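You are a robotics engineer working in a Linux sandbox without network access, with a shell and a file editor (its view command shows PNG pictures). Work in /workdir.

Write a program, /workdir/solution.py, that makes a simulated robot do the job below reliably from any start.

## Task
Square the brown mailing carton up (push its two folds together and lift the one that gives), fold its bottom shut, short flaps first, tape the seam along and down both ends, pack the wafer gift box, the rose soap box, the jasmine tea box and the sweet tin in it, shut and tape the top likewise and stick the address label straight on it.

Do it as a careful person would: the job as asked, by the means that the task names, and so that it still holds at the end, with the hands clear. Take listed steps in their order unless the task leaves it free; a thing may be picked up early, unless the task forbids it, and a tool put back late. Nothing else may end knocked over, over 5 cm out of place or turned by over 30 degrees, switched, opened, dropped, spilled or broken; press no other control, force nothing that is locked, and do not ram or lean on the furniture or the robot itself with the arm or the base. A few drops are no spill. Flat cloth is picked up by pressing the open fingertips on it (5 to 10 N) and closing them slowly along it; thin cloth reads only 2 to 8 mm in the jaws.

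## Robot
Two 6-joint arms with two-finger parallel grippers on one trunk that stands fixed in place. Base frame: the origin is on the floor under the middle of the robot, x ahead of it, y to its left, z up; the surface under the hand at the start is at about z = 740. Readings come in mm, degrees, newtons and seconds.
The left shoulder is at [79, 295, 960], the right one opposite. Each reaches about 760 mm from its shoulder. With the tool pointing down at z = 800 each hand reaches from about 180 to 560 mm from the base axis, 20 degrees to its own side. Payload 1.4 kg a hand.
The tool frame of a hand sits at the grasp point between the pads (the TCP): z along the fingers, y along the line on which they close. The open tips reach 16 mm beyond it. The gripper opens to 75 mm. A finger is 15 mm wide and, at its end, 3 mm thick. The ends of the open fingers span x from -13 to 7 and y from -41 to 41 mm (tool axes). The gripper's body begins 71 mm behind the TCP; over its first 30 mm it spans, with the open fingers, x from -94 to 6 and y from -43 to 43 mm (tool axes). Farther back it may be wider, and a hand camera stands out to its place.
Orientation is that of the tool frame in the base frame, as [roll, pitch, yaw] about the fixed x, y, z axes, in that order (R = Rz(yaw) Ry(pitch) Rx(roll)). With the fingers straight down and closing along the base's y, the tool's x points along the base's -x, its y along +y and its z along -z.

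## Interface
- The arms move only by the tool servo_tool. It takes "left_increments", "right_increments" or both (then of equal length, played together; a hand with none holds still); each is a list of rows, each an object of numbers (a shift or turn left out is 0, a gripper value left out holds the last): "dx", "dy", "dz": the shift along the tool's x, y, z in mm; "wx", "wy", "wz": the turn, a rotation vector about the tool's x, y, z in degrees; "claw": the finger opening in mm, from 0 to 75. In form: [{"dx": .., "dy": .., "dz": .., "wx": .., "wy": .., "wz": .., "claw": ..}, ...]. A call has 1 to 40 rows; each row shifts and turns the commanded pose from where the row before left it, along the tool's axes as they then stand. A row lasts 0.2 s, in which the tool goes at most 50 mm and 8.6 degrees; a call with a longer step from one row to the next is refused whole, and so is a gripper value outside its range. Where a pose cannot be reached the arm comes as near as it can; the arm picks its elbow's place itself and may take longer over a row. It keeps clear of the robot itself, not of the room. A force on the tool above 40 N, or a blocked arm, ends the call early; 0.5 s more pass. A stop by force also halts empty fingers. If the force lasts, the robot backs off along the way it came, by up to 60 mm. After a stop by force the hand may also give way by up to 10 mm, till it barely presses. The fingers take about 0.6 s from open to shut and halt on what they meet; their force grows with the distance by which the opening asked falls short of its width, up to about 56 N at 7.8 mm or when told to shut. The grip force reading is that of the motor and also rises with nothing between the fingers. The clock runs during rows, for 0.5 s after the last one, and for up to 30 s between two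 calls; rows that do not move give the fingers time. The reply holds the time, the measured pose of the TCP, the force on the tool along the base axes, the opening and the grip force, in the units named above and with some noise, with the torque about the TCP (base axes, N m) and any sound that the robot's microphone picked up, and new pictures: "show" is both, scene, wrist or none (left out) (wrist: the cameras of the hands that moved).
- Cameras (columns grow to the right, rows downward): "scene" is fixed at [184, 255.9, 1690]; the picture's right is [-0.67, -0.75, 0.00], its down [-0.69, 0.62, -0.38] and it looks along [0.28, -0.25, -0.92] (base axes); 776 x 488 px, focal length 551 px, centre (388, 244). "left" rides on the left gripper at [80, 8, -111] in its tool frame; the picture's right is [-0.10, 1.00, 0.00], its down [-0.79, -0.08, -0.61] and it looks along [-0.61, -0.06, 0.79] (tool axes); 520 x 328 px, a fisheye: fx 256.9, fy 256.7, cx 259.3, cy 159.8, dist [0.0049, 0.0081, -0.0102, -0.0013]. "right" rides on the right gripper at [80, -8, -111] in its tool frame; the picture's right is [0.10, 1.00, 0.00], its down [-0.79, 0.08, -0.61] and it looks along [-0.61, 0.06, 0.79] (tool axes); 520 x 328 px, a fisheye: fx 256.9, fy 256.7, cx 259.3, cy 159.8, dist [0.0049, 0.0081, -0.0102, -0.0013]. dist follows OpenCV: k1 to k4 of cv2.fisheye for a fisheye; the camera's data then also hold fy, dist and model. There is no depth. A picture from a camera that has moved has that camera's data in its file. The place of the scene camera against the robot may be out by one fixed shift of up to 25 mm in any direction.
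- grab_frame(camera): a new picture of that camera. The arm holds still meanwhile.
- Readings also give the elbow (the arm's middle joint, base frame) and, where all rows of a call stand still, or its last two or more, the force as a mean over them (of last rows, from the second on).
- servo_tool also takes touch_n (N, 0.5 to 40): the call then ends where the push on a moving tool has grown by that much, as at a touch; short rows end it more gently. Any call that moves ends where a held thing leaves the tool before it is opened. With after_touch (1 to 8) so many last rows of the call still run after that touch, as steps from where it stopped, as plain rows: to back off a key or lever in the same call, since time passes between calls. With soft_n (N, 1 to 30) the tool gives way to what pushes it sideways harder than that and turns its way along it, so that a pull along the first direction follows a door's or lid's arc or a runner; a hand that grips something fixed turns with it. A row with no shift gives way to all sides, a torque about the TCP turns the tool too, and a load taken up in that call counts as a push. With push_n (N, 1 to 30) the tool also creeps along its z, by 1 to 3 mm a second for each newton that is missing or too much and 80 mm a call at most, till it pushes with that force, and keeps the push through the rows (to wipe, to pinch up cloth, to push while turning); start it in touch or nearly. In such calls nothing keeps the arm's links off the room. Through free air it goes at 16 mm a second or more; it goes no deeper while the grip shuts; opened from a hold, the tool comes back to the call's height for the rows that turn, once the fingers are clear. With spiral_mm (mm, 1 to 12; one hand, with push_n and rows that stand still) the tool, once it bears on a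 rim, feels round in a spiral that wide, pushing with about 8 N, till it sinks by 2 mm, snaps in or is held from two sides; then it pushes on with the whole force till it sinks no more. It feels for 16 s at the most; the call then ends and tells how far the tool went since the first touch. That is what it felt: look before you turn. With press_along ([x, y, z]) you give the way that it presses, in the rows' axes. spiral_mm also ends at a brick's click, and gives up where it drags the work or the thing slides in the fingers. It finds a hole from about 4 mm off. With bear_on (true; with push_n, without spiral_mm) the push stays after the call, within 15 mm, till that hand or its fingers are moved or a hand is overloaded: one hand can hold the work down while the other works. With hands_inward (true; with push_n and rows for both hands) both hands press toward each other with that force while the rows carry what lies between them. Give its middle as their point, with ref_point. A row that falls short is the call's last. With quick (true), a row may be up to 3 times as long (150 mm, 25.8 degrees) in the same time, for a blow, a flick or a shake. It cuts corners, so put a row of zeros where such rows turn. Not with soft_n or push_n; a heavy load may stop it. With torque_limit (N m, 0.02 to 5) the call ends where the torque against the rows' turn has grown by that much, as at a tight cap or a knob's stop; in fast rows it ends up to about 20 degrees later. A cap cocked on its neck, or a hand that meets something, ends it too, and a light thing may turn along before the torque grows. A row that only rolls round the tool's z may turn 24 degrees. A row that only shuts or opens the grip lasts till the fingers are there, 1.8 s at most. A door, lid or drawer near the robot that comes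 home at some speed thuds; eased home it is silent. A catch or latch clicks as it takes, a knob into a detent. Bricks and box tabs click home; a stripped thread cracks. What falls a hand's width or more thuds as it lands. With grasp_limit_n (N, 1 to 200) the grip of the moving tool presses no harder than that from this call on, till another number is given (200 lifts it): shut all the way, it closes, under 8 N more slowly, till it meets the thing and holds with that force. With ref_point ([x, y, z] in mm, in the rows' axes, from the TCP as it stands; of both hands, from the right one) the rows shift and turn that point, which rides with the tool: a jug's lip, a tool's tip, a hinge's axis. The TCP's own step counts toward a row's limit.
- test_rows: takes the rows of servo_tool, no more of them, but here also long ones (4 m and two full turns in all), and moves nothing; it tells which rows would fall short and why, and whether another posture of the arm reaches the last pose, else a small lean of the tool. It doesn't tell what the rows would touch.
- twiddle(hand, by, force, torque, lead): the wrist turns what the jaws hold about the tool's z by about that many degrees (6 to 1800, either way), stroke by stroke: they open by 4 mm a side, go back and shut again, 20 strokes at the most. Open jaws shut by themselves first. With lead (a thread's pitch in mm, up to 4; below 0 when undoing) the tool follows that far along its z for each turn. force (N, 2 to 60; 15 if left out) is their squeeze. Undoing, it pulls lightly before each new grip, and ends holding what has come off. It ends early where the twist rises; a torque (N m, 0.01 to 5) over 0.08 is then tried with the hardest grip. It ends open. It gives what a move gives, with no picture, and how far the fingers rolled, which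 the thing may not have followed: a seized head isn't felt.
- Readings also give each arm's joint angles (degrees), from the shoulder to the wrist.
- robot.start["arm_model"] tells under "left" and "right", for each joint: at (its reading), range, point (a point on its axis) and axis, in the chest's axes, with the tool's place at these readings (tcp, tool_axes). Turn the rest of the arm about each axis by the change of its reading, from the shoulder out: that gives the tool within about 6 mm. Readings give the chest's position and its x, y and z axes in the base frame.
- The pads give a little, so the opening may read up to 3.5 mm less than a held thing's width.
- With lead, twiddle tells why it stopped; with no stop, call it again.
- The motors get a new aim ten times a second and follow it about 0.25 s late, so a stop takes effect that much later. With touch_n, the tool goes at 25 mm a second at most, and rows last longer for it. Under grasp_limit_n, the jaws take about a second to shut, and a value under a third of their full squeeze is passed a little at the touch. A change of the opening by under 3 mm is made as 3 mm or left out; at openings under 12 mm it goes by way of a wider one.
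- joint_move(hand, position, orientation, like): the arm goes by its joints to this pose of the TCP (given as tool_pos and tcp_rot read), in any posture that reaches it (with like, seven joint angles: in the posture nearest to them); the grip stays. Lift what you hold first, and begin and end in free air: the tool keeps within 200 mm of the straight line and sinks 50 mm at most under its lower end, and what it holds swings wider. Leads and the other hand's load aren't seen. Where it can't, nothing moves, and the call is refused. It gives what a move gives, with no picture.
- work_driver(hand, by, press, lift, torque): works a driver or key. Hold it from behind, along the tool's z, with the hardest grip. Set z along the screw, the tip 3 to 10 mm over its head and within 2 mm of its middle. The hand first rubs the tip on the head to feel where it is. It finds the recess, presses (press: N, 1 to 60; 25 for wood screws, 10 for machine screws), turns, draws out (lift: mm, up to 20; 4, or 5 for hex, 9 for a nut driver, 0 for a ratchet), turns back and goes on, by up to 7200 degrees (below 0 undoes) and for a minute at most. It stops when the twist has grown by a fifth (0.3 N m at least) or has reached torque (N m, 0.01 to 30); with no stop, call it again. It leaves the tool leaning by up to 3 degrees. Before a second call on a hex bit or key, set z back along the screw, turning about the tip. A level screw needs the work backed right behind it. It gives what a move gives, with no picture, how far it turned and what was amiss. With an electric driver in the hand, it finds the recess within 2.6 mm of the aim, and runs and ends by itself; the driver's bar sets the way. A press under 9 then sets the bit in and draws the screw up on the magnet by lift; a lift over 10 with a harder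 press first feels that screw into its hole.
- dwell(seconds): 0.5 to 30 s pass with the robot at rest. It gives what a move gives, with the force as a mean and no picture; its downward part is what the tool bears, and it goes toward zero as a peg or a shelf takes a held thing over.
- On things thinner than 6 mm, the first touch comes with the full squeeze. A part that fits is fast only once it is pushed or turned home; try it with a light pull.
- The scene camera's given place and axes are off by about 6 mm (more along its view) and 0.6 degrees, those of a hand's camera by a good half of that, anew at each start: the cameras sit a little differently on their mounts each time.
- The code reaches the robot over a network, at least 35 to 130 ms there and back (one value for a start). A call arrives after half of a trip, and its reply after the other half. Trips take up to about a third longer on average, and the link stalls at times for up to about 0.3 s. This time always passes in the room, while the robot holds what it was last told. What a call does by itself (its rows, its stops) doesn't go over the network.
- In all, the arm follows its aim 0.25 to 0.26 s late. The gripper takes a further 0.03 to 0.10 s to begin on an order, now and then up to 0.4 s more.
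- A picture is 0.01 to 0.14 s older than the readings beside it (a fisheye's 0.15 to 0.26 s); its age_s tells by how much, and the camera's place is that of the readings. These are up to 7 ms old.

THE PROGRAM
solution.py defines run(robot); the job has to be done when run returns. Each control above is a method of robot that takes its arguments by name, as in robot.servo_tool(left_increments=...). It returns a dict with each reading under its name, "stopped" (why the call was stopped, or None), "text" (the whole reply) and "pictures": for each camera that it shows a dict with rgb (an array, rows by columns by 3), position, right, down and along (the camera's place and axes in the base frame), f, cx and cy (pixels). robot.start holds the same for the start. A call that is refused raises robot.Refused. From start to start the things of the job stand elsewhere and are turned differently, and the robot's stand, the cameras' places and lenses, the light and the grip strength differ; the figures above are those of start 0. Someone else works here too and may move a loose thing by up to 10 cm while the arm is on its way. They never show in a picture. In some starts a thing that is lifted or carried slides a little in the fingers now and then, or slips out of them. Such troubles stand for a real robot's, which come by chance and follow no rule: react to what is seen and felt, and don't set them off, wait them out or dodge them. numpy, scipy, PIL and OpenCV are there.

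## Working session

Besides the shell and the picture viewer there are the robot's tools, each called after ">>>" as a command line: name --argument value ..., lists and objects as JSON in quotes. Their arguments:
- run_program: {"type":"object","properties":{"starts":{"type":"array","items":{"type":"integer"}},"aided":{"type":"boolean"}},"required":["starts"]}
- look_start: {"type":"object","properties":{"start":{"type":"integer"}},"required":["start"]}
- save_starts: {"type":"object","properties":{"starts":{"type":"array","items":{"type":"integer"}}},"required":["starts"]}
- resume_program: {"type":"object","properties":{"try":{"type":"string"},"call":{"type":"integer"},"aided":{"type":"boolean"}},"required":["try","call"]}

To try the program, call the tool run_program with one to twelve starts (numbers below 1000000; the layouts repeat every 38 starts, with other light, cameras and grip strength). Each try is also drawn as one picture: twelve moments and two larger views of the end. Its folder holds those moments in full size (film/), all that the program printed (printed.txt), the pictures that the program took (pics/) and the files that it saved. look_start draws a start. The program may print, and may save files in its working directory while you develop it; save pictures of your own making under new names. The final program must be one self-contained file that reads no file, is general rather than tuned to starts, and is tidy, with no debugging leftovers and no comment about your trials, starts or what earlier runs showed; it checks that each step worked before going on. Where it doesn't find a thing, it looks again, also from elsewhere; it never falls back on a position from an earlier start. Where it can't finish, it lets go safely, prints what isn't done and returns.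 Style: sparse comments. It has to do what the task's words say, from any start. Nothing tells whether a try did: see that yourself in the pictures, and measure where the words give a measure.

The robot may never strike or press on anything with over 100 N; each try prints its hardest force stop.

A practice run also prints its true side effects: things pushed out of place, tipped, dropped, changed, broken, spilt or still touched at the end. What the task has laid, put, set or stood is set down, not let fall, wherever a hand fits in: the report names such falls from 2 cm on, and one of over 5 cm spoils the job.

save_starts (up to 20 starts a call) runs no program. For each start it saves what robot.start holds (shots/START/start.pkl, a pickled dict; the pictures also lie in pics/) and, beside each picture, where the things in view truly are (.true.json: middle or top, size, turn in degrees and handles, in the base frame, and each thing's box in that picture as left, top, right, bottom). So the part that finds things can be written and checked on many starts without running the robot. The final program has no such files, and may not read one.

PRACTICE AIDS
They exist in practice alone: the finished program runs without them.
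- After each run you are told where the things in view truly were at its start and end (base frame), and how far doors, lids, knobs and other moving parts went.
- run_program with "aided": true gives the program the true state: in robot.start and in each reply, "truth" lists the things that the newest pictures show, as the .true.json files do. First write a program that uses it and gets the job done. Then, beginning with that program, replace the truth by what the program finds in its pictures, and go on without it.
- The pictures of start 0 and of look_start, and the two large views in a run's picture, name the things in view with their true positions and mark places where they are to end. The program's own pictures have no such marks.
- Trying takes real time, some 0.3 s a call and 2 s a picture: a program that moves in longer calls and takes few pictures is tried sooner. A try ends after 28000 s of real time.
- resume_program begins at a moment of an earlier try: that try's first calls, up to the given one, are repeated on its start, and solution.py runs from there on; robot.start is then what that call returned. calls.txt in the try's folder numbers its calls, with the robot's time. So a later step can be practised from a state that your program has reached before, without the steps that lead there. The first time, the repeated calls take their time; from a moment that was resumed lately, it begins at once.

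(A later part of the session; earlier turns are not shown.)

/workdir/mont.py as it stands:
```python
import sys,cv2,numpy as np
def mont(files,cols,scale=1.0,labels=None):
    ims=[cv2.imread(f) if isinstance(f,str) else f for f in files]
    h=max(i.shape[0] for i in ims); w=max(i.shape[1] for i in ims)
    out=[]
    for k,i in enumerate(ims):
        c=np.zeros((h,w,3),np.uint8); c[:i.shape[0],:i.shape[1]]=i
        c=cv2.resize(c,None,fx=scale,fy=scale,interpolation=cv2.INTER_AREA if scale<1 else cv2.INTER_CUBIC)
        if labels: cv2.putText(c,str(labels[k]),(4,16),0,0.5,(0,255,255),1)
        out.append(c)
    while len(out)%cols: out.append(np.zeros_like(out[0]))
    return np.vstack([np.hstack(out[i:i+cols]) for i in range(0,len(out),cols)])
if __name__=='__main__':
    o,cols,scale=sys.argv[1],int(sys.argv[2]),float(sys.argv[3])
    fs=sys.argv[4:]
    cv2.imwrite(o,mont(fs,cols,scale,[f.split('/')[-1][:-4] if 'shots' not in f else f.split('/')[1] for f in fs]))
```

```bash
cd /workdir && cat src/base.py src/cam.py src/room.py
```

```text
"""Makes up a mailing carton, packs it, tapes it and labels it."""
from itertools import product

import cv2
import numpy as np
from scipy import ndimage
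from scipy.optimize import least_squares
from scipy.sparse.csgraph import dijkstra
from scipy.spatial.transform import Rotation

LEFT, RIGHT = HANDS = ("left", "right")
OTHER = {LEFT: RIGHT, RIGHT: LEFT}
SIDE = {LEFT: 1.0, RIGHT: -1.0}
UP = np.array([0.0, 0.0, 1.0])
DOWN = np.diag([-1.0, 1.0, -1.0])
TABLE = 740.0


class Trouble(Exception):
    """A step did not work out."""


class Slipped(Trouble):
    """The held thing left the fingers."""


# ---------------------------------------------------------------- geometry

def vec(*a):
    return np.array(a, float)


def norm(v):
    return np.linalg.norm(v, axis=-1)


def unit(v):
    v = np.asarray(v, float)
    return v / np.maximum(norm(v), 1e-12)[..., None]


def cos(deg):
    return np.cos(np.radians(deg))


def sin(deg):
    return np.sin(np.radians(deg))


def atan(y, x):
    return np.degrees(np.arctan2(y, x))


def wrap(a, period=360.0):
    return (a + period / 2) % period - period / 2


def spin(axis, deg):
    i, j = (axis + 1) % 3, (axis + 2) % 3
    R = np.zeros(np.shape(deg) + (3, 3))
    R[..., axis, axis] = 1
    R[..., i, i] = R[..., j, j] = cos(deg)
    R[..., j, i] = sin(deg)
    R[..., i, j] = -R[..., j, i]
    return R


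def rx(deg):
    return spin(0, deg)


def ry(deg):
    return spin(1, deg)


def rz(deg):
    return spin(2, deg)


def turned(w):
    return Rotation.from_rotvec(np.radians(w)).as_matrix()


def rotvec(R):
    return np.degrees(Rotation.from_matrix(R).as_rotvec())


def pose(p=(0, 0, 0), R=np.eye(3)):
    T = np.zeros(np.broadcast_shapes(np.shape(p)[:-1], R.shape[:-2]) + (4, 4))
    T[..., :3, :3], T[..., :3, 3], T[..., 3, 3] = R, p, 1
    return T


def inv(T):
    return np.linalg.inv(T)


def apply(T, p):
    return np.asarray(p, float) @ T[:3, :3].T + T[:3, 3]


def shifted(T, d):
    return pose(d) @ T


def raised(T, height):
    return shifted(T, UP * height)


def about(p, R):
    return pose(p, R) @ pose(-np.asarray(p, float))


def heading(T):
    return atan(T[1, 0], T[0, 0])


def placed(x, y, yaw):
    return pose((x, y, TABLE), rz(yaw))


def blend(A, B, s):
    s = np.asarray(s, float)[..., None]
    return pose(A[:3, 3] * (1 - s) + B[:3, 3] * s, A[:3, :3] @ turned(rotvec(A[:3, :3].T @ B[:3, :3]) * s))


def apart(A, B):
    return norm(A[:3, 3] - B[:3, 3]), norm(rotvec(A[:3, :3].T @ B[:3, :3]))


def axes(z, x):
    """Tool axes with the fingers along z and the camera's side as near to x as may be."""
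    z = unit(z)
    x = unit(np.asarray(x, float) - z * np.dot(x, z))
    return np.column_stack([x, np.cross(z, x), z])


def down(yaw=0.0, lean=0.0, roll=0.0):
    """Fingers down, the camera behind them as seen along yaw; the tips lean ahead and roll to the left."""
    return rz(yaw) @ ry(-lean) @ rx(roll) @ DOWN


def tips(p, R):
    """The tool pose that has the middle between the fingertips at p."""
    return pose(p, R) @ pose((2, 0, -16))


# ---------------------------------------------------------------- arm model

UPPER, FORE, WRIST = 264.0, float(np.hypot(245, 60)), 74.0
FORE_BEND = atan(60, 245)
TOOL = vec(44, 0, 166.3)
Q_LOW = vec(-147, -87, 22, -87, 3, -117)
Q_HIGH = vec(147, 117, 174, 87, 177, 117)
STIFFNESS = vec(80, 80, 80, 10, 10, 10) * 1000 * np.pi / 180


def chain(hand, q):
    """Tool pose, and the place and axis of each joint."""
    q1, q2, q3, q4, q5, q6 = np.moveaxis(np.asarray(q, float), -1, 0)
    R1 = rz(q1)
    base = vec(60, 300 * SIDE[hand], 960) + 0 * R1[..., 0]
    shoulder = base + 20 * R1[..., 0]
    elbow = shoulder + UPPER * (R1 @ ry(q2))[..., 2]
    wrist = elbow + FORE * (R1 @ ry(q2 + q3 - FORE_BEND))[..., 2]
    R4 = R1 @ ry(q2 + q3 + q4 - 180)
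    cross = wrist - WRIST * R4[..., 2]
    R = R4 @ rx(90 - q5) @ rz(-q6) @ DOWN
    places = np.stack([base, shoulder, elbow, wrist, cross, cross], -2)
    turns = np.stack([R1[..., 2], R1[..., 1], R1[..., 1], R1[..., 1], -R4[..., 0], R[..., 2]], -2)
    return pose(cross + R @ TOOL, R), places, turns


def solve(hand, T):
    """Joint angles for poses, and by how many degrees they stay inside their ranges."""
    T = np.asarray(T)
    R = T[..., :3, :3]
    x, y, z = np.moveaxis(T[..., :3, 3] - R @ TOOL - vec(60, 300 * SIDE[hand], 960), -1, 0)
    q1 = atan(y, x)
    M = rz(-q1) @ R @ DOWN
    roll = np.degrees(np.arcsin(np.clip(-M[..., 1, 2], -1, 1)))
    pitch = wrap(atan(M[..., 0, 2], M[..., 2, 2]) + 60) - 60
    r, z = np.hypot(x, y) - 20 + WRIST * sin(pitch), z + WRIST * cos(pitch)
    reach = np.hypot(r, z)
    bend = np.degrees(np.arccos(np.clip((reach ** 2 - UPPER ** 2 - FORE ** 2) / (2 * UPPER * FORE), -1, 1)))
    q2 = atan(r, z) - atan(FORE * sin(bend), UPPER + FORE * cos(bend))
    q3 = bend + FORE_BEND
    q = np.stack([q1, q2, q3, pitch + 180 - q2 - q3, 90 - roll, -atan(M[..., 1, 0], M[..., 1, 1])], -1)
    return q, np.minimum(np.minimum(q - Q_LOW, Q_HIGH - q).min(-1), (UPPER + FORE - 3 - reach) * 0.7)


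def wind_up(hand, q, force, at):
    """How far the soft joints must be led for the tool to exert a force at one of its points."""
    T, places, turns = chain(hand, q)
    point = T[..., :3, 3] + T[..., :3, :3] @ np.asarray(at, float)
    return (turns * np.cross(point[..., None, :] - places, np.asarray(force, float))).sum(-1) / STIFFNESS


def pressing(hand, T, force, at=(-2, 0, 14)):
    q = solve(hand, T)[0]
    return chain(hand, q + wind_up(hand, q, force, at))[0]


def read_pose(reply, hand):
    R = Rotation.from_euler("xyz", reply[hand + "_tcp_rot"], degrees=True).as_matrix()
    return pose(reply[hand + "_tool_pos"], R)


# ---------------------------------------------------------------- cameras

class View:
    """A picture with its camera; T takes camera axes (right, down, along) to the base frame."""

    def __init__(self, pic):
        self.rgb = np.ascontiguousarray(pic["rgb"])
        u, _, vt = np.linalg.svd(np.column_stack([pic["right"], pic["down"], pic["along"]]))
        self.T = pose(pic["position"], u @ vt)
        self.f = vec(pic["f"], pic.get("fy", pic["f"]))
        self.c = vec(pic["cx"], pic["cy"])
        self.k = np.array(pic["dist"], float) if pic.get("model") == "fisheye" else None
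        self.h, self.w = self.rgb.shape[:2]

    def bent(self, t):
        k, t2 = self.k, t * t
        return t * (1 + t2 * (k[0] + t2 * (k[1] + t2 * (k[2] + t2 * k[3]))))

    def project(self, p, T=None):
        T = self.T if T is None else T
        c = (np.asarray(p, float) - T[:3, 3]) @ T[:3, :3]
        if self.k is None:
            return c[..., :2] / np.maximum(c[..., 2:], 1.0) * self.f + self.c
        r = np.maximum(np.hypot(c[..., 0], c[..., 1]), 1e-9)
        t = np.arctan2(r, c[..., 2])
        d = self.bent(np.minimum(t, 1.3)) + np.maximum(t - 1.3, 0)
        return c[..., :2] * (d / r)[..., None] * self.f + self.c

    def rays(self, px):
        n = (np.asarray(px, float) - self.c) / self.f
        if self.k is None:
            d = np.concatenate([n, np.ones(n.shape[:-1] + (1,))], -1)
            d /= np.linalg.norm(d, axis=-1, keepdims=True)
        else:
            r = np.maximum(np.linalg.norm(n, axis=-1), 1e-9)
            grid = np.linspace(0, 1.35, 400)
            t = np.interp(r, self.bent(grid), grid)
            d = np.concatenate([n * (np.sin(t) / r)[..., None], np.cos(t)[..., None]], -1)
        return d @ self.T[:3, :3].T

    def on_level(self, px, z):
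        d = self.rays(px)
        return self.T[:3, 3] + d * ((z - self.T[2, 3]) / np.minimum(d[..., 2:], -1e-3))


# ---------------------------------------------------------------- clearance

def block(T, low, high):
    low, high = vec(*low), vec(*high)
    return T @ pose((low + high) / 2), np.abs(high - low) / 2


def block_gap(solid, points):
    d = np.abs(apply(inv(solid[0]), points)) - solid[1]
    return norm(np.maximum(d, 0)) + np.minimum(d.max(-1), 0)


def hand_balls(hand, opening):
    h, c = opening / 2, 8 * SIDE[hand]
    half = vec((-2, h + 2, 11, 5), (-5, h + 2, 0, 7), (-2, h + 3, -15, 8), (-22, h + 2, -15, 8), (-5, h + 6, -35, 11),
               (-42, h + 2, -36, 11), (-10, h + 8, -58, 15), (-75, h, -58, 16), (-18, 22, -80, 23), (-72, 22, -80, 23))
    middle = vec((-44, 0, -120, 32), (-44, 0, -175, 36), (20, c, -128, 9), (55, c, -128, 9), (88, c, -123, 19))
    return np.vstack([half, half * vec(1, -1, 1, 1), middle])


def arm_balls(hand, q, on_tool):
    """Middles and radii of balls that cover an arm and what rides on its tool."""
    T, places, turns = chain(hand, q)
    shoulder, elbow, wrist, cross = (places[..., i, :] for i in (1, 2, 3, 4))
    knee = elbow + 55 * np.cross(unit(wrist - elbow), turns[..., 2, :])
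    ahead = -turns[..., 4, :]
    links = [(cross + 65 * ahead, 36), (wrist + 45 * ahead, 38), (wrist, 42), (elbow, 55)]
    links += [(wrist + (knee - wrist) * s, 38) for s in (0.2, 0.4, 0.6, 0.8)]
    links += [(shoulder + (elbow - shoulder) * s, 52) for s in (0.25, 0.5, 0.75)]
    tool = np.einsum("...ij,nj->...ni", T[..., :3, :3], on_tool[:, :3]) + T[..., None, :3, 3]
    return (np.concatenate([tool, np.stack([p for p, _ in links], -2)], -2),
            np.concatenate([on_tool[:, 3], [r for _, r in links]]))


class Room:
    """What the arms must keep clear of."""

    def __init__(self):
        self.solids = {"table": [block(pose(), (100, -1200, 500), (1500, 1200, TABLE))],
                       "robot": [block(pose(), (-300, -395, 700), (178, 395, 895)),
                                 block(pose(), (-300, -170, 700), (0, 170, 1800))]}

    def gap(self, points, radii, skip=()):
        least = np.full(points.shape[:-2], 1e3)
        for name, solids in self.solids.items():
            if name not in skip:
                for solid in solids:
                    least = np.minimum(least, (block_gap(solid, points) - radii).min(-1))
        return least


def balls_gap(a, b):
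    d = norm(a[0][..., :, None, :] - b[0][..., None, :, :]) - a[1][:, None] - b[1]
    return d.min((-1, -2))


def find_route(start, goal, gap, margin):
    """Joint waypoints from start to goal that keep the margin as well as the two ends allow."""
    scale = vec(7, 7, 6, 4.5, 3.5, 2.5)
    ends = np.array([start, goal])
    given = gap(ends) - 2

    def free(q):
        needed = (given + 0.12 * norm((q[:, None] - ends) * scale)).min(1)
        return gap(q) >= np.minimum(needed, margin)

    def linked(a, b):
        return free(np.linspace(a, b, int(norm((a - b) * scale) / 14) + 3)).all()

    if linked(start, goal):
        return [start, goal]
    rng = np.random.default_rng(0)
    for spread in (22, 35, 55):
        along = np.clip(rng.uniform(-0.3, 1.3, (500, 1)), 0, 1)
        q = start + (goal - start) * along + rng.normal(size=(500, 6)) * rng.uniform(0.15, 1, (500, 1)) * spread
        q = np.clip(q, Q_LOW + 4, Q_HIGH - 4)
        nodes = np.vstack([ends, q[free(q)][:200]])
        cost = norm((nodes[:, None] - nodes) * scale) + 15
        checked = set()
        for _ in range(500):
            length, before = dijkstra(cost, indices=0, return_predecessors=True)
            if not np.isfinite(length[1]):
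                break
            way = [1]
            while way[0]:
                way.insert(0, before[way[0]])
            for i, j in zip(way, way[1:]):
                if (i, j) not in checked and not linked(nodes[i], nodes[j]):
                    cost[i, j] = cost[j, i] = 0
                    break
                checked.add((i, j))
            else:
                return list(nodes[way])
    return None
```

```bash
cd /workdir && cat src/arms.py src/truth.py src/dbg.py src/job.py src/x.py xb.py dry.py
```

```text
# ---------------------------------------------------------------- moving

class Arms:
    """Turns poses into servo rows, and keeps track of what each hand was told and holds."""

    def __init__(self, robot, room):
        self.robot, self.room, self.reading = robot, room, robot.start
        self.aim = {h: self.at(h) for h in HANDS}
        self.sent = dict(self.aim)
        self.load = {h: None for h in HANDS}
        self.adrift = set()

    def at(self, hand):
        return read_pose(self.reading, hand)

    def opening(self, hand):
        return self.reading[hand + "_opening"]

    def force(self, hand):
        return vec(*(self.reading.get(hand + "_mean force") or self.reading[hand + "_contact_force"]))

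    def balls(self, hand, q=None, opening=None, held=None):
        on_tool = hand_balls(hand, self.opening(hand) if opening is None else opening)
        held = held or self.load[hand]
        if held:
            on_tool = np.vstack([on_tool, held["balls"]])
        return arm_balls(hand, solve(hand, self.at(hand))[0] if q is None else q, on_tool)

    def ease(self, hand, poses, skip=(), opening=None, held=None, other=True):
        """How comfortably a hand can take these poses: spare degrees, or half the spare millimetres."""
        q, spare = solve(hand, np.reshape(poses, (-1, 4, 4)))
        if spare.min() < -15:
            return spare.min() - 50
        balls = self.balls(hand, q, opening, held)
        gap = self.room.gap(*balls, skip).min()
        if other:
            gap = min(gap, balls_gap(balls, self.balls(OTHER[hand])).min() - 10)
        return min(spare.min(), gap / 2)

    def command(self, hand, T):
        q = solve(hand, T)[0]
        if self.load[hand]:
            q = q + wind_up(hand, q, UP * self.load[hand]["weight"], self.load[hand]["middle"])
        return chain(hand, np.clip(q, Q_LOW, Q_HIGH))[0]

    def move(self, paths, speed=200, claw=None, rest=0, turn=40, **options):
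        """Leads the hands together through their waypoints, at speed mm and turn degrees a second."""
        paths = {h: np.reshape(p, (-1, 4, 4)) for h, p in paths.items()}
        track = {h: [self.sent[h]] for h in paths}
        for k in range(max(map(len, paths.values()))):
            goal = {h: self.command(h, p[min(k, len(p) - 1)]) for h, p in paths.items()}
            steps = [np.divide(apart(track[h][-1], goal[h]), (speed * 0.2, turn * 0.2)) for h in paths]
            n = max(1, int(np.ceil(np.max(steps))))
            for h in paths:
                track[h] += list(blend(track[h][-1], goal[h], np.arange(1, n + 1) / n))
        for h in paths:
            track[h] += track[h][-1:] * rest
            self.aim[h] = paths[h][-1]
        claw = claw if isinstance(claw, dict) else dict.fromkeys(paths, claw)
        for first in range(0, len(track[h]) - 1, 40):
            if not self.send({h: t[first:first + 41] for h, t in track.items()}, claw, options):
                return False
        return True

    def send(self, track, claw, options):
        rows = {}
        for h, poses in track.items():
            steps = inv(np.array(poses[:-1])) @ np.array(poses[1:])
            values = np.hstack([steps[:, :3, 3], rotvec(steps[:, :3, :3])]).tolist()
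            grip = {} if claw.get(h) is None else {"claw": float(claw[h])}
            rows[h + "_increments"] = [dict(zip(("dx", "dy", "dz", "wx", "wy", "wz"), v), **grip) for v in values]
        self.reading = reply = self.robot.servo_tool(**rows, **options)
        if not reply["stopped"] and "out of reach" not in reply["text"]:
            self.sent.update({h: poses[-1] for h, poses in track.items()})
            return True
        for h in track:
            self.sent[h] = self.aim[h] = self.at(h)
            if "commanded pose is now the measured one" not in reply["text"]:
                self.adrift.add(h)
        if "touch_n" in options and "touch" in (reply["stopped"] or ""):
            return False
        raise Trouble(reply["stopped"] or "a pose was out of reach")

    def go(self, hand, path, **options):
        return self.move({hand: path}, **options)

    def grip(self, hand, opening, **options):
        self.go(hand, self.aim[hand], claw=opening, **options)
        return self.opening(hand)

    def settle(self, hand, T, within=1.5):
        """Goes to a pose and works off what friction leaves of the way."""
        self.go(hand, T, speed=100, rest=1)
        for _ in range(2):
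            miss = T[:3, 3] - self.at(hand)[:3, 3]
            if norm(miss) > within:
                self.go(hand, shifted(self.aim[hand], np.clip(miss, -8, 8)), rest=1)

    def travel(self, hand, T, skip=(), margin=22, claw=None, rest=0):
        """Goes to a pose by a way that keeps clear of everything."""
        start, (goal, spare) = solve(hand, self.aim[hand])[0], solve(hand, T)
        if spare < -3:
            raise Trouble("the %s hand cannot reach its place" % hand)
        other = self.balls(OTHER[hand])
        opening = max(self.opening(hand), claw or 0)

        def gap(q):
            balls = self.balls(hand, q, opening)
            return np.minimum(self.room.gap(*balls, skip), balls_gap(balls, other) - 10)

        way = find_route(start, goal, gap, margin) or find_route(start, goal, gap, margin / 3)
        if way is None:
            raise Trouble("there is no clear way for the %s hand" % hand)
        fine = chain(hand, np.vstack([np.linspace(a, b, int(np.abs(a - b).max() * 2) + 2)
                                      for a, b in zip(way, way[1:])]))[0]
        steps = inv(fine[:-1]) @ fine[1:]
        pace = (36, 7) if self.load[hand] else (44, 7.6)
        rows = np.cumsum(np.maximum(norm(steps[:, :3, 3]) / pace[0], norm(rotvec(steps[:, :3, :3])) / pace[1]))
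        marks = np.searchsorted(rows, np.linspace(0, rows[-1], int(rows[-1]) + 2)[1:-1])
        self.go(hand, [*fine[marks + 1], T], speed=248, turn=42.5, claw=claw, rest=rest)


def best(options, rate, what):
    """The option that rates highest; it must rate above zero."""
    score, choice = max(((rate(o), o) for o in options), key=lambda pair: pair[0])
    if score < -4:
        raise Trouble("no room or reach to " + what)
    return choice


GOODS = {"wafer gift box": (110, 50, 34), "rose soap box": (80, 52, 30), "jasmine tea box": (75, 50, 38), "sweet tin": (52, 52, 35)}


class Eyes:
    def __init__(self, robot, arms):
        self.robot, self.arms = robot, arms

    def survey(self):
        self.robot.grab_frame(camera="scene")
        def P(n, d=0):
            t = TRUTH[n]
            return placed(*(t.get('centre') or t['top'])[:2], t['yaw'] + d)
        o = {n: P(n) for n in GOODS}
        o.update(flat=P('c inside', 90) @ pose((45, 0, 0)), gun=P('red tape gun'), feeder=P('label feeder', 90))
        return o

    def carton(self, guess, shape):
        self.robot.grab_frame(camera="scene")
        t = TRUTH['c inside']
        yaw = heading(guess) + wrap(t['yaw'] + 90 - heading(guess), 180)
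        T = placed(*t['top'][:2], yaw)
        if shape == "lying":
            T = T @ pose((45, 0, 0))
        print('   carton', shape, T[:2, 3], yaw, 'guess', guess[:2, 3], heading(guess))
        return T

import pickle,builtins,base64,traceback,time,copy
_out=open('out.txt','w')
def print(*a): builtins.print(*a,file=_out,flush=True)
np.set_printoptions(precision=1,suppress=True,linewidth=170)
STATE=None
TRUTH={}
def short(n): return n.replace('brown mailing carton','c')
class Proxy:
    def __init__(s,r):
        s.r=r; s.start=r.start; s.Refused=r.Refused; s.log=[]; s.job=None; s.quiet=False
    def snap(s):
        j=s.job
        if j is None: return None
        return copy.deepcopy({n:{k:v for k,v in o.__dict__.items() if k not in('robot','room','arms','eyes','reading')} for n,o in parts(j).items()})
    def note(s,r):
        s.log.append(dict(r))
        if r.get('pictures') and r.get('truth'):
            f={short(t['name']):t for t in r['truth']}; TRUTH.update(f)
            for t in f.values(): t['call']=len(s.log)-1
            print('    T',' '.join('%s=%d'%(''.join(w[0] for w in n.split()[1:]),t['now']) for n,t in sorted(f.items()) if 'now' in t),*['%s %s %s %s;'%(n[:8],np.int_(t.get('centre',t.get('top'))),t.get('yaw'),t.get('tilt','')) for n,t in f.items() if n in WATCH])
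    def __getattr__(s,name):
        def call(**k):
            if s.log and s.log[-1] is not None: s.log[-1].setdefault('state',s.snap())
            r=getattr(s.r,name)(**k)
            if name=='servo_tool':
                st=[f.name for f in traceback.extract_stack() if f.name not in('call','send','move','go','run','main','<lambda>','attempt')][-2:]
                for h in HANDS:
                    if h+'_increments' in k:
                        print('#%d'%len(s.log),'/'.join(st),h[0],'t',r['t'],np.int_(np.round(r[h+'_tool_pos'])),'e',np.int_(np.round(vec(*r[h+'_tool_pos'])-s.job.arms.aim[h][:3,3])),'F',vec(*(r.get(h+'_mean force') or r[h+'_contact_force'])),'op',r[h+'_opening'])
            extra=[l[:220] for l in r['text'].split('\n') if l and not l.startswith(('left_','right_','chest','t:','left joints','right joints','stops so far')) and 'png' not in l]
            if extra: print('  TEXT',extra)
            s.note(r)
            return r
        return call
WATCH=['c','c inside','red tape gun']
def parts(j): return dict(job=j,**{n:getattr(j,n) for n in('arms','room','eyes') if hasattr(j,n)})
def mark(name):
    P.log[-1]['state']=P.snap(); print('=== %s at call %d%s'%(name,len(P.log)-1,'' if 't' in P.log[-1] else ' (no readings)'))
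def pic(*cams):
    for c in cams: P.grab_frame(camera=c)
def run(robot):
    global P
    P=Proxy(robot)
    st=pickle.loads(base64.b64decode(STATE)) if STATE else None
    if st: P.log=[None]*st['n']; P.start=dict(st['reading'],**robot.start); TRUTH.update(st['truth'])
    P.note(P.start)
    j=P.job=Job(P)
    if st:
        for n,o in parts(j).items(): o.__dict__.update(st['state'].get(n,{}))
    try: main(j)
    except Exception: print(traceback.format_exc()[-1500:])
    finally:
        mark('end'); pickle.dump(P.log,open('log.pkl','wb'))
VERB=[False]
_ease=Arms.ease
def ease(s,hand,poses,skip=(),opening=None,held=None,other=True):
    v=_ease(s,hand,poses,skip,opening,held,other)
    if VERB[0]:
        q,sp=solve(hand,np.reshape(poses,(-1,4,4))); k=int(np.argmin(sp)); b=s.balls(hand,q,opening,held)
        G={n:np.min([block_gap(x,b[0])-b[1] for x in S],0) for n,S in s.room.solids.items() if n not in skip and S}
        n=min(G,key=lambda n:G[n].min())
        print('      ease %s %.0f: spare %.0f at %d %s; %s %.0f at %s; other %.0f'%(hand,v,sp[k],k,np.int_(q[k]),n,G[n].min(),np.int_(np.unravel_index(G[n].argmin(),G[n].shape)),balls_gap(b,s.balls(OTHER[hand])).min() if other else 999))
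    return v
Arms.ease=ease
_best=best
def best(options,rate,what):
    options=list(options); t=time.time()
    sc,ch=max(((rate(o),o) for o in options),key=lambda p:p[0])
    print('   best',what,'%.1f'%sc,str(ch).replace('\n','').replace('np.float64','')[:150],'(%d, %.1fs)'%(len(options),time.time()-t))
    VERB[0]=True; rate(ch); VERB[0]=False
    return _best([ch],rate,what)


# ---------------------------------------------------------------- the job
# A carton's frame lies on the table under its middle: x away from the robot, y to the left along the seam.

HALF_W, HALF_L, WALL, FLAP, BOARD = 75.0, 105.0, 101.0, 76.0, 3.8
OUT_W, OUT_L = HALF_W + BOARD, HALF_L + BOARD
HALF_TUBE = WALL / 2 + FLAP
RIM = {"bottom": FLAP + WALL, "top": BOARD + WALL}
PARK = {h: pose((290, 430 * SIDE[h], 960), down(20 * SIDE[h], 10)) for h in HANDS}
ROLLER, ROLL, GUN_LEVEL = vec(141.5, -50.5, 0), vec(35, 7.5, 0), 29.0


def gun_blocks(T):
    return [block(T, (-154, -30, 0), (-20, -5, 47)), block(T, (-22, -50, 0), (92, 64, 58)),
            block(T, (90, -64, 0), (155, 0, 56))]


class Job:
    def __init__(self, robot):
        self.robot, self.room = robot, Room()
        self.arms = Arms(robot, self.room)
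        self.eyes = Eyes(robot, self.arms)
        self.things, self.carton, self.spot = {}, None, None

    def note(self, name, T):
        self.things[name] = T
        if name == "gun":
            self.room.solids[name] = gun_blocks(T)
        elif name == "feeder":
            self.room.solids[name] = [block(T, (-60, -61, 0), (60, 61, 76)), block(T, (-86, -40, 70), (0, 40, 78))]
        else:
            x, y, z = GOODS[name]
            self.room.solids[name] = [block(T, (-x / 2, -y / 2, 0), (x / 2, y / 2, z))]

    def note_carton(self, T, low, high):
        self.carton = T
        self.room.solids["carton"] = [block(T, low, high)]

    def park(self, *hands):
        for h in hands:
            self.arms.travel(h, PARK[h])

    def survey(self):
        self.park(*HANDS)
        found = self.eyes.survey()
        self.note_carton(found.pop("flat"), (-HALF_TUBE, -255, 0), (HALF_TUBE, HALF_L, 14))
        for name, T in found.items():
            self.note(name, T)
        self.spot = placed(420, -70, 20)

    def square_up(self):
        arms, F = self.arms, self.carton
        fold = {LEFT: HALF_L, RIGHT: -HALF_L - 2 * HALF_W}
        slide = 60

        def finger(h, style, y, z):
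            x, lean, roll = style
            return F @ tips((x, y, z), down(0, lean, -SIDE[h] * roll))

        def track(h, style, angle, squeeze=0, level=0):
            y, z = fold[h] - slide * (1 - cos(angle)), level
            if h == RIGHT:
                y, z = y + 2 * HALF_W * (1 - cos(angle)), z + max(2 * HALF_W * sin(angle) - 10, 0)
            return finger(h, style, y - SIDE[h] * squeeze, z)

        def rate(h, style):
            poses = [track(h, style, 0, -18), track(h, style, 0), track(h, style, 80)]
            room = min(arms.ease(h, poses, ("table", "carton"), 0, other=False), 8)
            return room - 0.04 * abs(style[1]) - 0.1 * abs(style[2] - (30 if h == LEFT else 42))

        def styles(x):
            return {h: max(product([x], (0, -15, 15, 30), (22, 30, 42)), key=lambda s: rate(h, s)) for h in HANDS}

        style = best(map(styles, (0, 15, -15, 30, -30)),
                     lambda s: min(rate(h, s[h]) for h in HANDS) - 0.04 * abs(s[LEFT][0]), "get at the folds")
        for h in HANDS:
            arms.travel(h, track(h, style[h], 0, -18, 50), claw=0)
        arms.move({h: track(h, style[h], 0, -18, 14) for h in HANDS})
        arms.move({h: pressing(h, track(h, style[h], 0, -18, -2), -4 * UP) for h in HANDS}, speed=40, rest=2)
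        level = {h: (arms.at(h) - track(h, style[h], 0))[2, 3] - 2 for h in HANDS}
        arms.move({h: track(h, style[h], 0, 20, level[h]) for h in HANDS}, speed=40, rest=2)
        arms.move({h: [track(h, style[h], a, 20 - a / 5, level[h]) for a in (10, 20, 35, 50, 65, 80)] for h in HANDS},
                  speed=70, rest=2)
        F = F @ pose((0, -slide * (1 - cos(80)), 0))

        def corner(angle, depth, lean):
            roll = max(80 - angle / 2, 20)
            edge = vec(style[RIGHT][0], -HALF_L - 2 * HALF_W * cos(angle), 3 + 2 * HALF_W * sin(angle))
            return F @ tips(edge + depth * vec(0, sin(roll), -cos(roll)), down(0, lean, roll))

        lean = best((10, 0, 20, 30, -10), lambda l: min(8, arms.ease(
            RIGHT, [corner(80, -30, l), corner(138, 30, l)], ("carton",), other=False)), "square the carton")
        arms.go(RIGHT, corner(78, 10, lean), claw=44, speed=60, rest=1)
        arms.go(RIGHT, [corner(a, 32, lean) for a in (85, 95)], speed=60)
        away = shifted(arms.aim[LEFT], F[:3, :3] @ vec(0, 40, 70))
        arms.go(LEFT, away)
        self.note_carton(F, (-HALF_TUBE, -OUT_L, 0), (HALF_TUBE, OUT_L + 20, 2 * OUT_W))
        self.park(LEFT)
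        arms.go(RIGHT, [corner(a, 30, lean) for a in (110, 122, 132, 138)], speed=70, rest=2, show="scene")
        arms.go(RIGHT, [corner(a, 15, lean) for a in (132, 120, 105, 90)] + [corner(85, -30, lean)], speed=90)
        self.note_carton(F, (-HALF_TUBE, -OUT_L, 0), (HALF_TUBE, OUT_L, 2 * OUT_W))

    def stand_up(self):
        """Takes the lying carton by its upper near flap, and stands it on its far end at the work spot."""
        arms = self.arms
        self.park(RIGHT)
        F = self.eyes.carton(self.carton, "lying")
        self.note_carton(F, (-HALF_TUBE, -OUT_L, 0), (HALF_TUBE, OUT_L, 2 * OUT_W))
        heel = vec(HALF_TUBE, 0, 0)
        end = self.spot @ pose((-OUT_W, 0, 0), ry(90)) @ pose(-heel)

        def pinch(body, bend, slant, y):
            z = vec(cos(slant), sin(slant), 0)
            hinge = body @ pose((-WALL / 2, y, 2 * OUT_W - BOARD / 2), ry(bend))
            return hinge @ pose((-56, 0, 0), axes(z, np.sign(slant) * np.cross(z, UP)))

        def path(slant, y):
            tipped = [F @ about(heel, ry(a)) for a in (0, 15, 30, 45, 60)]
            bodies = tipped + [raised(blend(tipped[-1], end, s), 50) for s in (0.25, 0.6, 1)] + [raised(end, 18), end]
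            return [pinch(B, bend, slant, y) for B, bend in zip(bodies, (25, 25, 25, 20, 10, 3, -3, -6, -6, -2))]

        def entry(slant, y):
            T = pose(pinch(F, 3, slant, y)[:3, 3], pinch(F, 25, slant, y)[:3, :3])
            return [T @ pose((0, 0, -62)), T]

        def rate(option):
            hand, slant, y = option
            poses = entry(slant, y) + path(slant, y)
            room = arms.ease(hand, poses + [poses[-1] @ pose((0, 0, -60))], ("carton",), 45, other=False)
            return min(room, 10) - 0.1 * abs(y) - 0.03 * abs(abs(slant) - 45)

        hand, *way = best([(h, -SIDE[h] * s, y) for h in (RIGHT, LEFT) for s in (20, 32, 45, 58) for y in (0, -20, 20)],
                          rate, "stand the carton up")
        arms.travel(hand, entry(*way)[0], claw=45)
        arms.go(hand, entry(*way)[1], speed=100)
        poses = path(*way)
        arms.go(hand, poses[0], claw=0, speed=40, rest=2)
        arms.go(hand, poses[1:-1], speed=120, turn=25)
        arms.go(hand, poses[-1], speed=40, rest=1, show="scene")
        arms.grip(hand, 45)
        arms.go(hand, poses[-1] @ pose((0, 0, -65)), speed=120)
        self.note_carton(self.spot, (-OUT_W, -OUT_L, 0), (OUT_W, OUT_L, 2 * HALF_TUBE))

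    def fold_short(self, end):
        arms = self.arms
        S = self.eyes.carton(self.carton, "standing")
        self.note_carton(S, (-OUT_W, -OUT_L, 0), (OUT_W, OUT_L, RIM[end] + FLAP))
        hinge = RIM[end] - BOARD

        def finger(h, style, angle, out=BOARD + 6):
            lean, roll = style
            y = HALF_L - 56 * sin(angle) + out * cos(angle)
            z = hinge + 56 * cos(angle) + (out - 4) * sin(angle)
            return S @ tips((0, SIDE[h] * y, z), down(-90 * SIDE[h], lean + 15 * (1 - min(angle, 90) / 90), SIDE[h] * roll))

        def path(h, style):
            return [finger(h, style, 0, 30)] + [finger(h, style, a) for a in (0, 20, 40, 60, 80, 100, 120, 138)]

        style = {h: best(product((35, 30), (0, 8, 16, -8)), lambda s: min(8, arms.ease(
            h, path(h, s), ("carton",), 30, other=False)) - 0.2 * abs(s[1]), "fold the short flaps") for h in HANDS}
        for h in (RIGHT, LEFT):
            arms.travel(h, path(h, style[h])[0], claw=30)
        arms.move({h: path(h, style[h])[:5] for h in HANDS}, speed=70, show="both")
        arms.move({h: path(h, style[h])[5:] for h in HANDS}, speed=70, rest=2, show="both")
        arms.move({h: [finger(h, style[h], 100), finger(h, style[h], 50), finger(h, style[h], 0, 50)] for h in HANDS},
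                  speed=120, show="both")

    def fold_long(self, end):
        arms = self.arms
        S = self.eyes.carton(self.carton, "standing")
        self.note_carton(S, (-OUT_W, -OUT_L, 0), (OUT_W, OUT_L, RIM[end] + FLAP))

        def finger(h, style, angle, out=BOARD + 5):
            yaw, lean = style
            x = HALF_W - 54 * sin(angle) + out * cos(angle)
            z = RIM[end] + 54 * cos(angle) + (out - 4) * sin(angle)
            return S @ tips((SIDE[h] * x, 0, z), down(yaw, lean) if h == RIGHT else ry(28) @ down(yaw - 90, lean - 30))

        def path(h, style):
            return [finger(h, style, 0, 30)] + [finger(h, style, a) for a in (0, 20, 40, 60, 80, 92)]

        style = {h: best(product((0, 15, -15), (55, 65, 75)), lambda s: min(8, arms.ease(
            h, path(h, s), ("carton",), 0, other=False)) - 0.1 * abs(s[0]), "fold the long flaps") for h in HANDS}
        for h in HANDS:
            arms.travel(h, path(h, style[h])[0], claw=0)
        arms.move({h: path(h, style[h])[:4] for h in HANDS}, speed=70, show="both")
        arms.move({h: path(h, style[h])[4:] + [pressing(h, path(h, style[h])[-1], -9 * UP)] for h in HANDS},
                  speed=70, rest=2, show="both")
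        arms.move({h: path(h, style[h])[::-2] for h in HANDS}, speed=120, show="both")
def main(j):
    j.survey(); j.square_up(); mark('squared'); j.stand_up(); mark('stood'); j.fold_short('bottom'); mark('short'); j.fold_long('bottom')
import sys,pickle,glob,base64,os
src=''.join(open(f'src/{f}.py').read() for f in open('order.txt').read().split()+['dbg','x'])
if len(sys.argv)>1:
    d=[x for x in sorted(glob.glob('runs/*')) if x.split('/')[1].startswith('%03d_'%int(sys.argv[1]))][0]; n=int(sys.argv[2])
    L=pickle.load(open(d+'/log.pkl','rb'))
    rd=[r for r in L[:n+1] if r and 'left_tool_pos' in r][-1]
    truth={t['name'].replace('brown mailing carton','c'):t for r in L[:n+1] if r and r.get('pictures') for t in r.get('truth') or []}
    st=dict(n=n,state=L[n]['state'],truth=truth,reading={k:v for k,v in rd.items() if k not in('pictures','state','truth')})
    src=src.replace('STATE=None','STATE=%r'%base64.b64encode(pickle.dumps(st)).decode()); print('resume',d,'t',rd['t'])
compile(src,'solution.py','exec')
open('solution.py','w').write(src)
import sys,pickle,io,json,numpy as np
from dev import truth0
src=open('solution.py').read().replace("_out=open('out.txt','w')","import io; _out=io.StringIO()").replace("pickle.dump(P.log,open('log.pkl','wb'))","pass")
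def dry(s):
    ns={}; exec(compile(src,'solution.py','exec'),ns)
    class Fake:
        Refused=type('Refused',(Exception,),{})
        def __init__(f):
            f.start=dict(pickle.load(open(f'shots/{s}/start.pkl','rb')),truth=list(truth0(s).values()))
            if ns['STATE']: f.start=pickle.loads(ns['base64'].b64decode(ns['STATE']))['reading']
            f.o=dict(f.start,stopped=None,text='',pictures={}); f.T={h:ns['read_pose'](f.o,h) for h in('left','right')}
        def servo_tool(f,**k):
            for h in f.T:
                rows=k.get(h+'_increments',[])
                for r in rows:
                    d=[r['dx'],r['dy'],r['dz']]; w=[r['wx'],r['wy'],r['wz']]
                    assert np.linalg.norm(d)<=50 and np.linalg.norm(w)<=8.6,(d,w)
                    f.T[h]=f.T[h]@ns['pose'](d,ns['turned'](w))
                    if 'claw' in r: f.o[h+'_opening']=r['claw']
                if rows: n=len(rows)
                f.o[h+'_tool_pos']=f.T[h][:3,3]; f.o[h+'_tcp_rot']=ns['Rotation'].from_matrix(f.T[h][:3,:3]).as_euler('xyz',degrees=True)
            f.o['t']=round(f.o['t']+n*.2+.6,1)
            return dict(f.o)
        def grab_frame(f,**k): return dict(f.o)
        dwell=grab_frame
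    ns['run'](Fake()); return ns['_out'].getvalue()
if __name__=='__main__':
    t=dry(int(sys.argv[1])).split('\n')
    print('\n'.join(l for l in t if not l.startswith('#'))); print([l for l in t if l.startswith('#')][-1:])
```

```bash
cd /workdir && ls shots/35/pics && cat shots/35/pics/*scene*.true.json | head -150 && cat dev.py show.py crop.py
```

```text
000_left.json
000_left.png
000_left.true.json
000_right.json
000_right.png
000_right.true.json
000_scene.json
000_scene.png
000_scene.true.json
{"time_s": 0.0, "things": [{"name": "wafer gift box", "centre": [528.0, 251.0, 757.0], "size": [110.0, 50.0, 34.0], "yaw": 78.0, "tilt": 0, "foot_top_z": [740.0, 774.0], "box": [245, 266, 306, 304]}, {"name": "brown mailing carton inside", "top": [383.0, 0.0, 818.0], "size": [198.0, 138.0], "yaw": -94.0}, {"name": "rose soap box", "centre": [658.0, -63.0, 755.0], "size": [80.0, 52.0, 30.0], "yaw": 145.0, "tilt": 0, "foot_top_z": [740.0, 770.0], "box": [380, 158, 412, 201]}, {"name": "jasmine tea box", "centre": [656.0, 37.0, 759.0], "size": [75.0, 50.0, 38.0], "yaw": -59.0, "tilt": 0, "foot_top_z": [740.0, 778.0], "box": [332, 173, 373, 210]}, {"name": "sweet tin", "centre": [623.0, -199.0, 757.0], "size": [52.0, 52.0, 35.0], "yaw": 97.0, "tilt": 0, "foot_top_z": [740.0, 775.0], "box": [449, 157, 475, 175]}, {"name": "address label", "centre": [377.0, 256.0, 815.0], "size": [76.0, 114.0, 0.0], "yaw": -94.0, "tilt": 0, "foot_top_z": [814.0, 816.0], "box": [266, 313, 310, 383]}, {"name": "brown mailing carton back bottom flap", "centre": [328.0, -146.0, 751.0], "handles": [[296.0, -178.0, 751.0]], "moves": "turns", "axis": [-0.08, -1.0, 0.0], "pivot": [366.0, -149.0, 751.0], "now": 0.0, "shut_open": [90.0, 0.0], "box": [444, 271, 555, 336]}, {"name": "brown mailing carton back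 wall", "centre": [416.0, -153.0, 751.0], "moves": "turns", "axis": [-1.0, 0.08, 0.0], "pivot": [408.0, -258.0, 749.0], "now": 178.0, "shut_open": [90.0, 0.0], "box": [425, 248, 541, 301]}, {"name": "brown mailing carton front bottom flap", "centre": [339.0, 3.0, 742.0], "handles": [[312.0, 39.0, 742.0]], "moves": "turns", "axis": [0.08, 1.0, 0.0], "pivot": [377.0, 0.0, 742.0], "now": 0.0, "shut_open": [90.0, 0.0], "box": [372, 302, 483, 361]}, {"name": "brown mailing carton left bottom flap", "centre": [345.0, 33.0, 748.0], "handles": [[314.0, 11.0, 749.0]], "moves": "turns", "axis": [-0.08, -1.0, 0.03], "pivot": [384.0, 30.0, 748.0], "now": 0.0, "shut_open": [90.0, 0.0], "box": [371, 299, 454, 358]}, {"name": "brown mailing carton left wall", "centre": [430.0, 27.0, 748.0], "moves": "turns", "axis": [-1.0, 0.08, 0.0], "pivot": [424.0, -48.0, 749.0], "now": 2.0, "shut_open": [90.0, 0.0], "box": [367, 257, 442, 323]}, {"name": "label feeder", "centre": [403.0, 254.0, 777.0], "size": [120.0, 118.0, 75.0], "yaw": -94.0, "tilt": 0, "foot_top_z": [740.0, 815.0], "box": [252, 297, 316, 378]}, {"name": "brown mailing carton back top flap", "centre": [505.0, -160.0, 751.0], "handles": [[535.0, -162.0, 751.0]], "moves": "turns", "axis": [0.08, 1.0, 0.0], "pivot": [467.0, -157.0, 751.0], "now": 0.0, "shut_open": [90.0, 0.0], "box": [415, 210, 474, 255]}, {"name": "brown mailing carton front top flap", "centre": [516.0, -10.0, 742.0], "handles": [[546.0, -12.0, 742.0]], "moves": "turns", "axis": [-0.08, -1.0, 0.0], "pivot": [478.0, -7.0, 742.0], "now": 0.0, "shut_open": [90.0, 0.0], "box": [391, 224, 427, 256]}, {"name": "brown mailing carton left top flap", "centre": [515.0, 20.0, 748.0], "handles": [[544.0, 18.0, 748.0]], "moves": "turns", "axis": [0.08, 1.0, -0.03], "pivot": [477.0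, 23.0, 748.0], "now": 0.0, "shut_open": [90.0, 0.0], "box": [380, 225, 425, 267]}, {"name": "red tape gun", "centre": [411.0, -414.0, 769.0], "size": [307.0, 125.0, 58.0], "yaw": 6.0, "tilt": 0, "foot_top_z": [740.0, 798.0], "handles": [[319.0, -441.0, 769.0]], "box": [567, 143, 617, 207]}]}import pickle,json,glob,os,sys
from mont import mont
for _f in open('/workdir/order.txt').read().split():
    exec(compile(open(f'/workdir/src/{_f}.py').read(),f'src/{_f}.py','exec'))
np.set_printoptions(precision=1,suppress=True,linewidth=170)
def box_edges(c,size,yaw):
    P=np.array([[x,y,z] for x in(-1,1) for y in(-1,1) for z in(-1,1)])*np.array(size)/2
    P=P@rz(yaw).T+c
    return [(P[i],P[j]) for i in range(8) for j in range(i) if bin(i^j).count('1')==1]
def draw(v,edges,scale=2,img=None,col=(255,0,255),T=None):
    if img is None: img=cv2.resize(v.rgb[...,::-1],None,fx=scale,fy=scale,interpolation=cv2.INTER_CUBIC)
    for a,b in edges:
        p=(v.project(np.linspace(a,b,12),T)+0.5)*scale-0.5
        cv2.polylines(img,[np.round(np.clip(p,-1e4,1e4)*16).astype(np.int32)],False,col,1,cv2.LINE_AA,4)
    return img
def truth0(s):
    T={}
    for c in ['scene','left','right']:
        for t in json.load(open(f'/workdir/shots/{s%38}/pics/000_{c}.true.json'))['things']: T[t['name']]=t
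    return T
def load(run):
    return pickle.load(open(sorted(glob.glob(f'/workdir/runs/{int(run):03d}_*'))[0]+'/log.pkl','rb'))
def rectify(v,F,x0,x1,y0,y1,k=3,grid=20):
    xs=np.arange(x0,x1,1/k); ys=np.arange(y1,y0,-1/k)
    X,Y=np.meshgrid(xs,ys); p=v.project(apply(F,np.stack([X,Y,0*X],-1))).astype(np.float32)
    im=cv2.remap(v.rgb[...,::-1].copy(),p[...,0],p[...,1],cv2.INTER_CUBIC)
    if grid:
        for x in range(int(np.ceil(x0/grid))*grid,x1,grid):
            for y in range(int(np.ceil(y0/grid))*grid,y1,grid): cv2.circle(im,(int((x-x0)*k),int((y1-y)*k)),1,(255,255,0),-1)
            cv2.putText(im,str(x),(int((x-x0)*k)-8,10),0,.35,(255,255,0))
        for y in range(int(np.ceil(y0/grid))*grid,y1,grid): cv2.putText(im,str(y),(0,int((y1-y)*k)+4),0,.35,(255,255,0))
    return im
import sys,glob,cv2
from mont import mont
# show.py run cols scale idx...   (idx into the sorted picture list; negative ok)
d=sorted(glob.glob(f'runs/{int(sys.argv[1]):03d}_*'))[0]
fs=sorted(glob.glob(d+'/pics/*.png'))
sel=[]
for a in sys.argv[4:]:
    if ':' in a:
        i,j=a.split(':'); sel+=fs[int(i) if i else None:int(j) if j else None]
    elif '_' in a: sel+=[f for f in fs if a in f.split('/')[-1]]
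    else: sel.append(fs[int(a)])
ims=[]
for f in sel:
    i=cv2.imread(f)
    if 'scene' in f: i=i[80:408,170:690]
    ims.append(i)
cv2.imwrite('v/a.png',mont(ims,int(sys.argv[2]),float(sys.argv[3]),[f.split('/')[-1][:-4] for f in sel]))
import sys,glob,cv2
from mont import mont
# crop.py run cols scale name[:x0,y0,x1,y1]...
d=sorted(glob.glob(f'runs/{int(sys.argv[1]):03d}_*'))[0]
ims=[];L=[];box=None
for a in sys.argv[4:]:
    n,_,b=a.partition(':')
    if b: box=[int(x) for x in b.split(',')]
    for f in sorted(glob.glob(d+'/pics/*'+n+'*.png')):
        i=cv2.imread(f)
        if box: i=i[box[1]:box[3],box[0]:box[2]]
        ims.append(i);L.append(f.split('/')[-1][:-4])
m=mont(ims,int(sys.argv[2]),float(sys.argv[3]),L); print(m.shape); cv2.imwrite('v/a.png',m)
```

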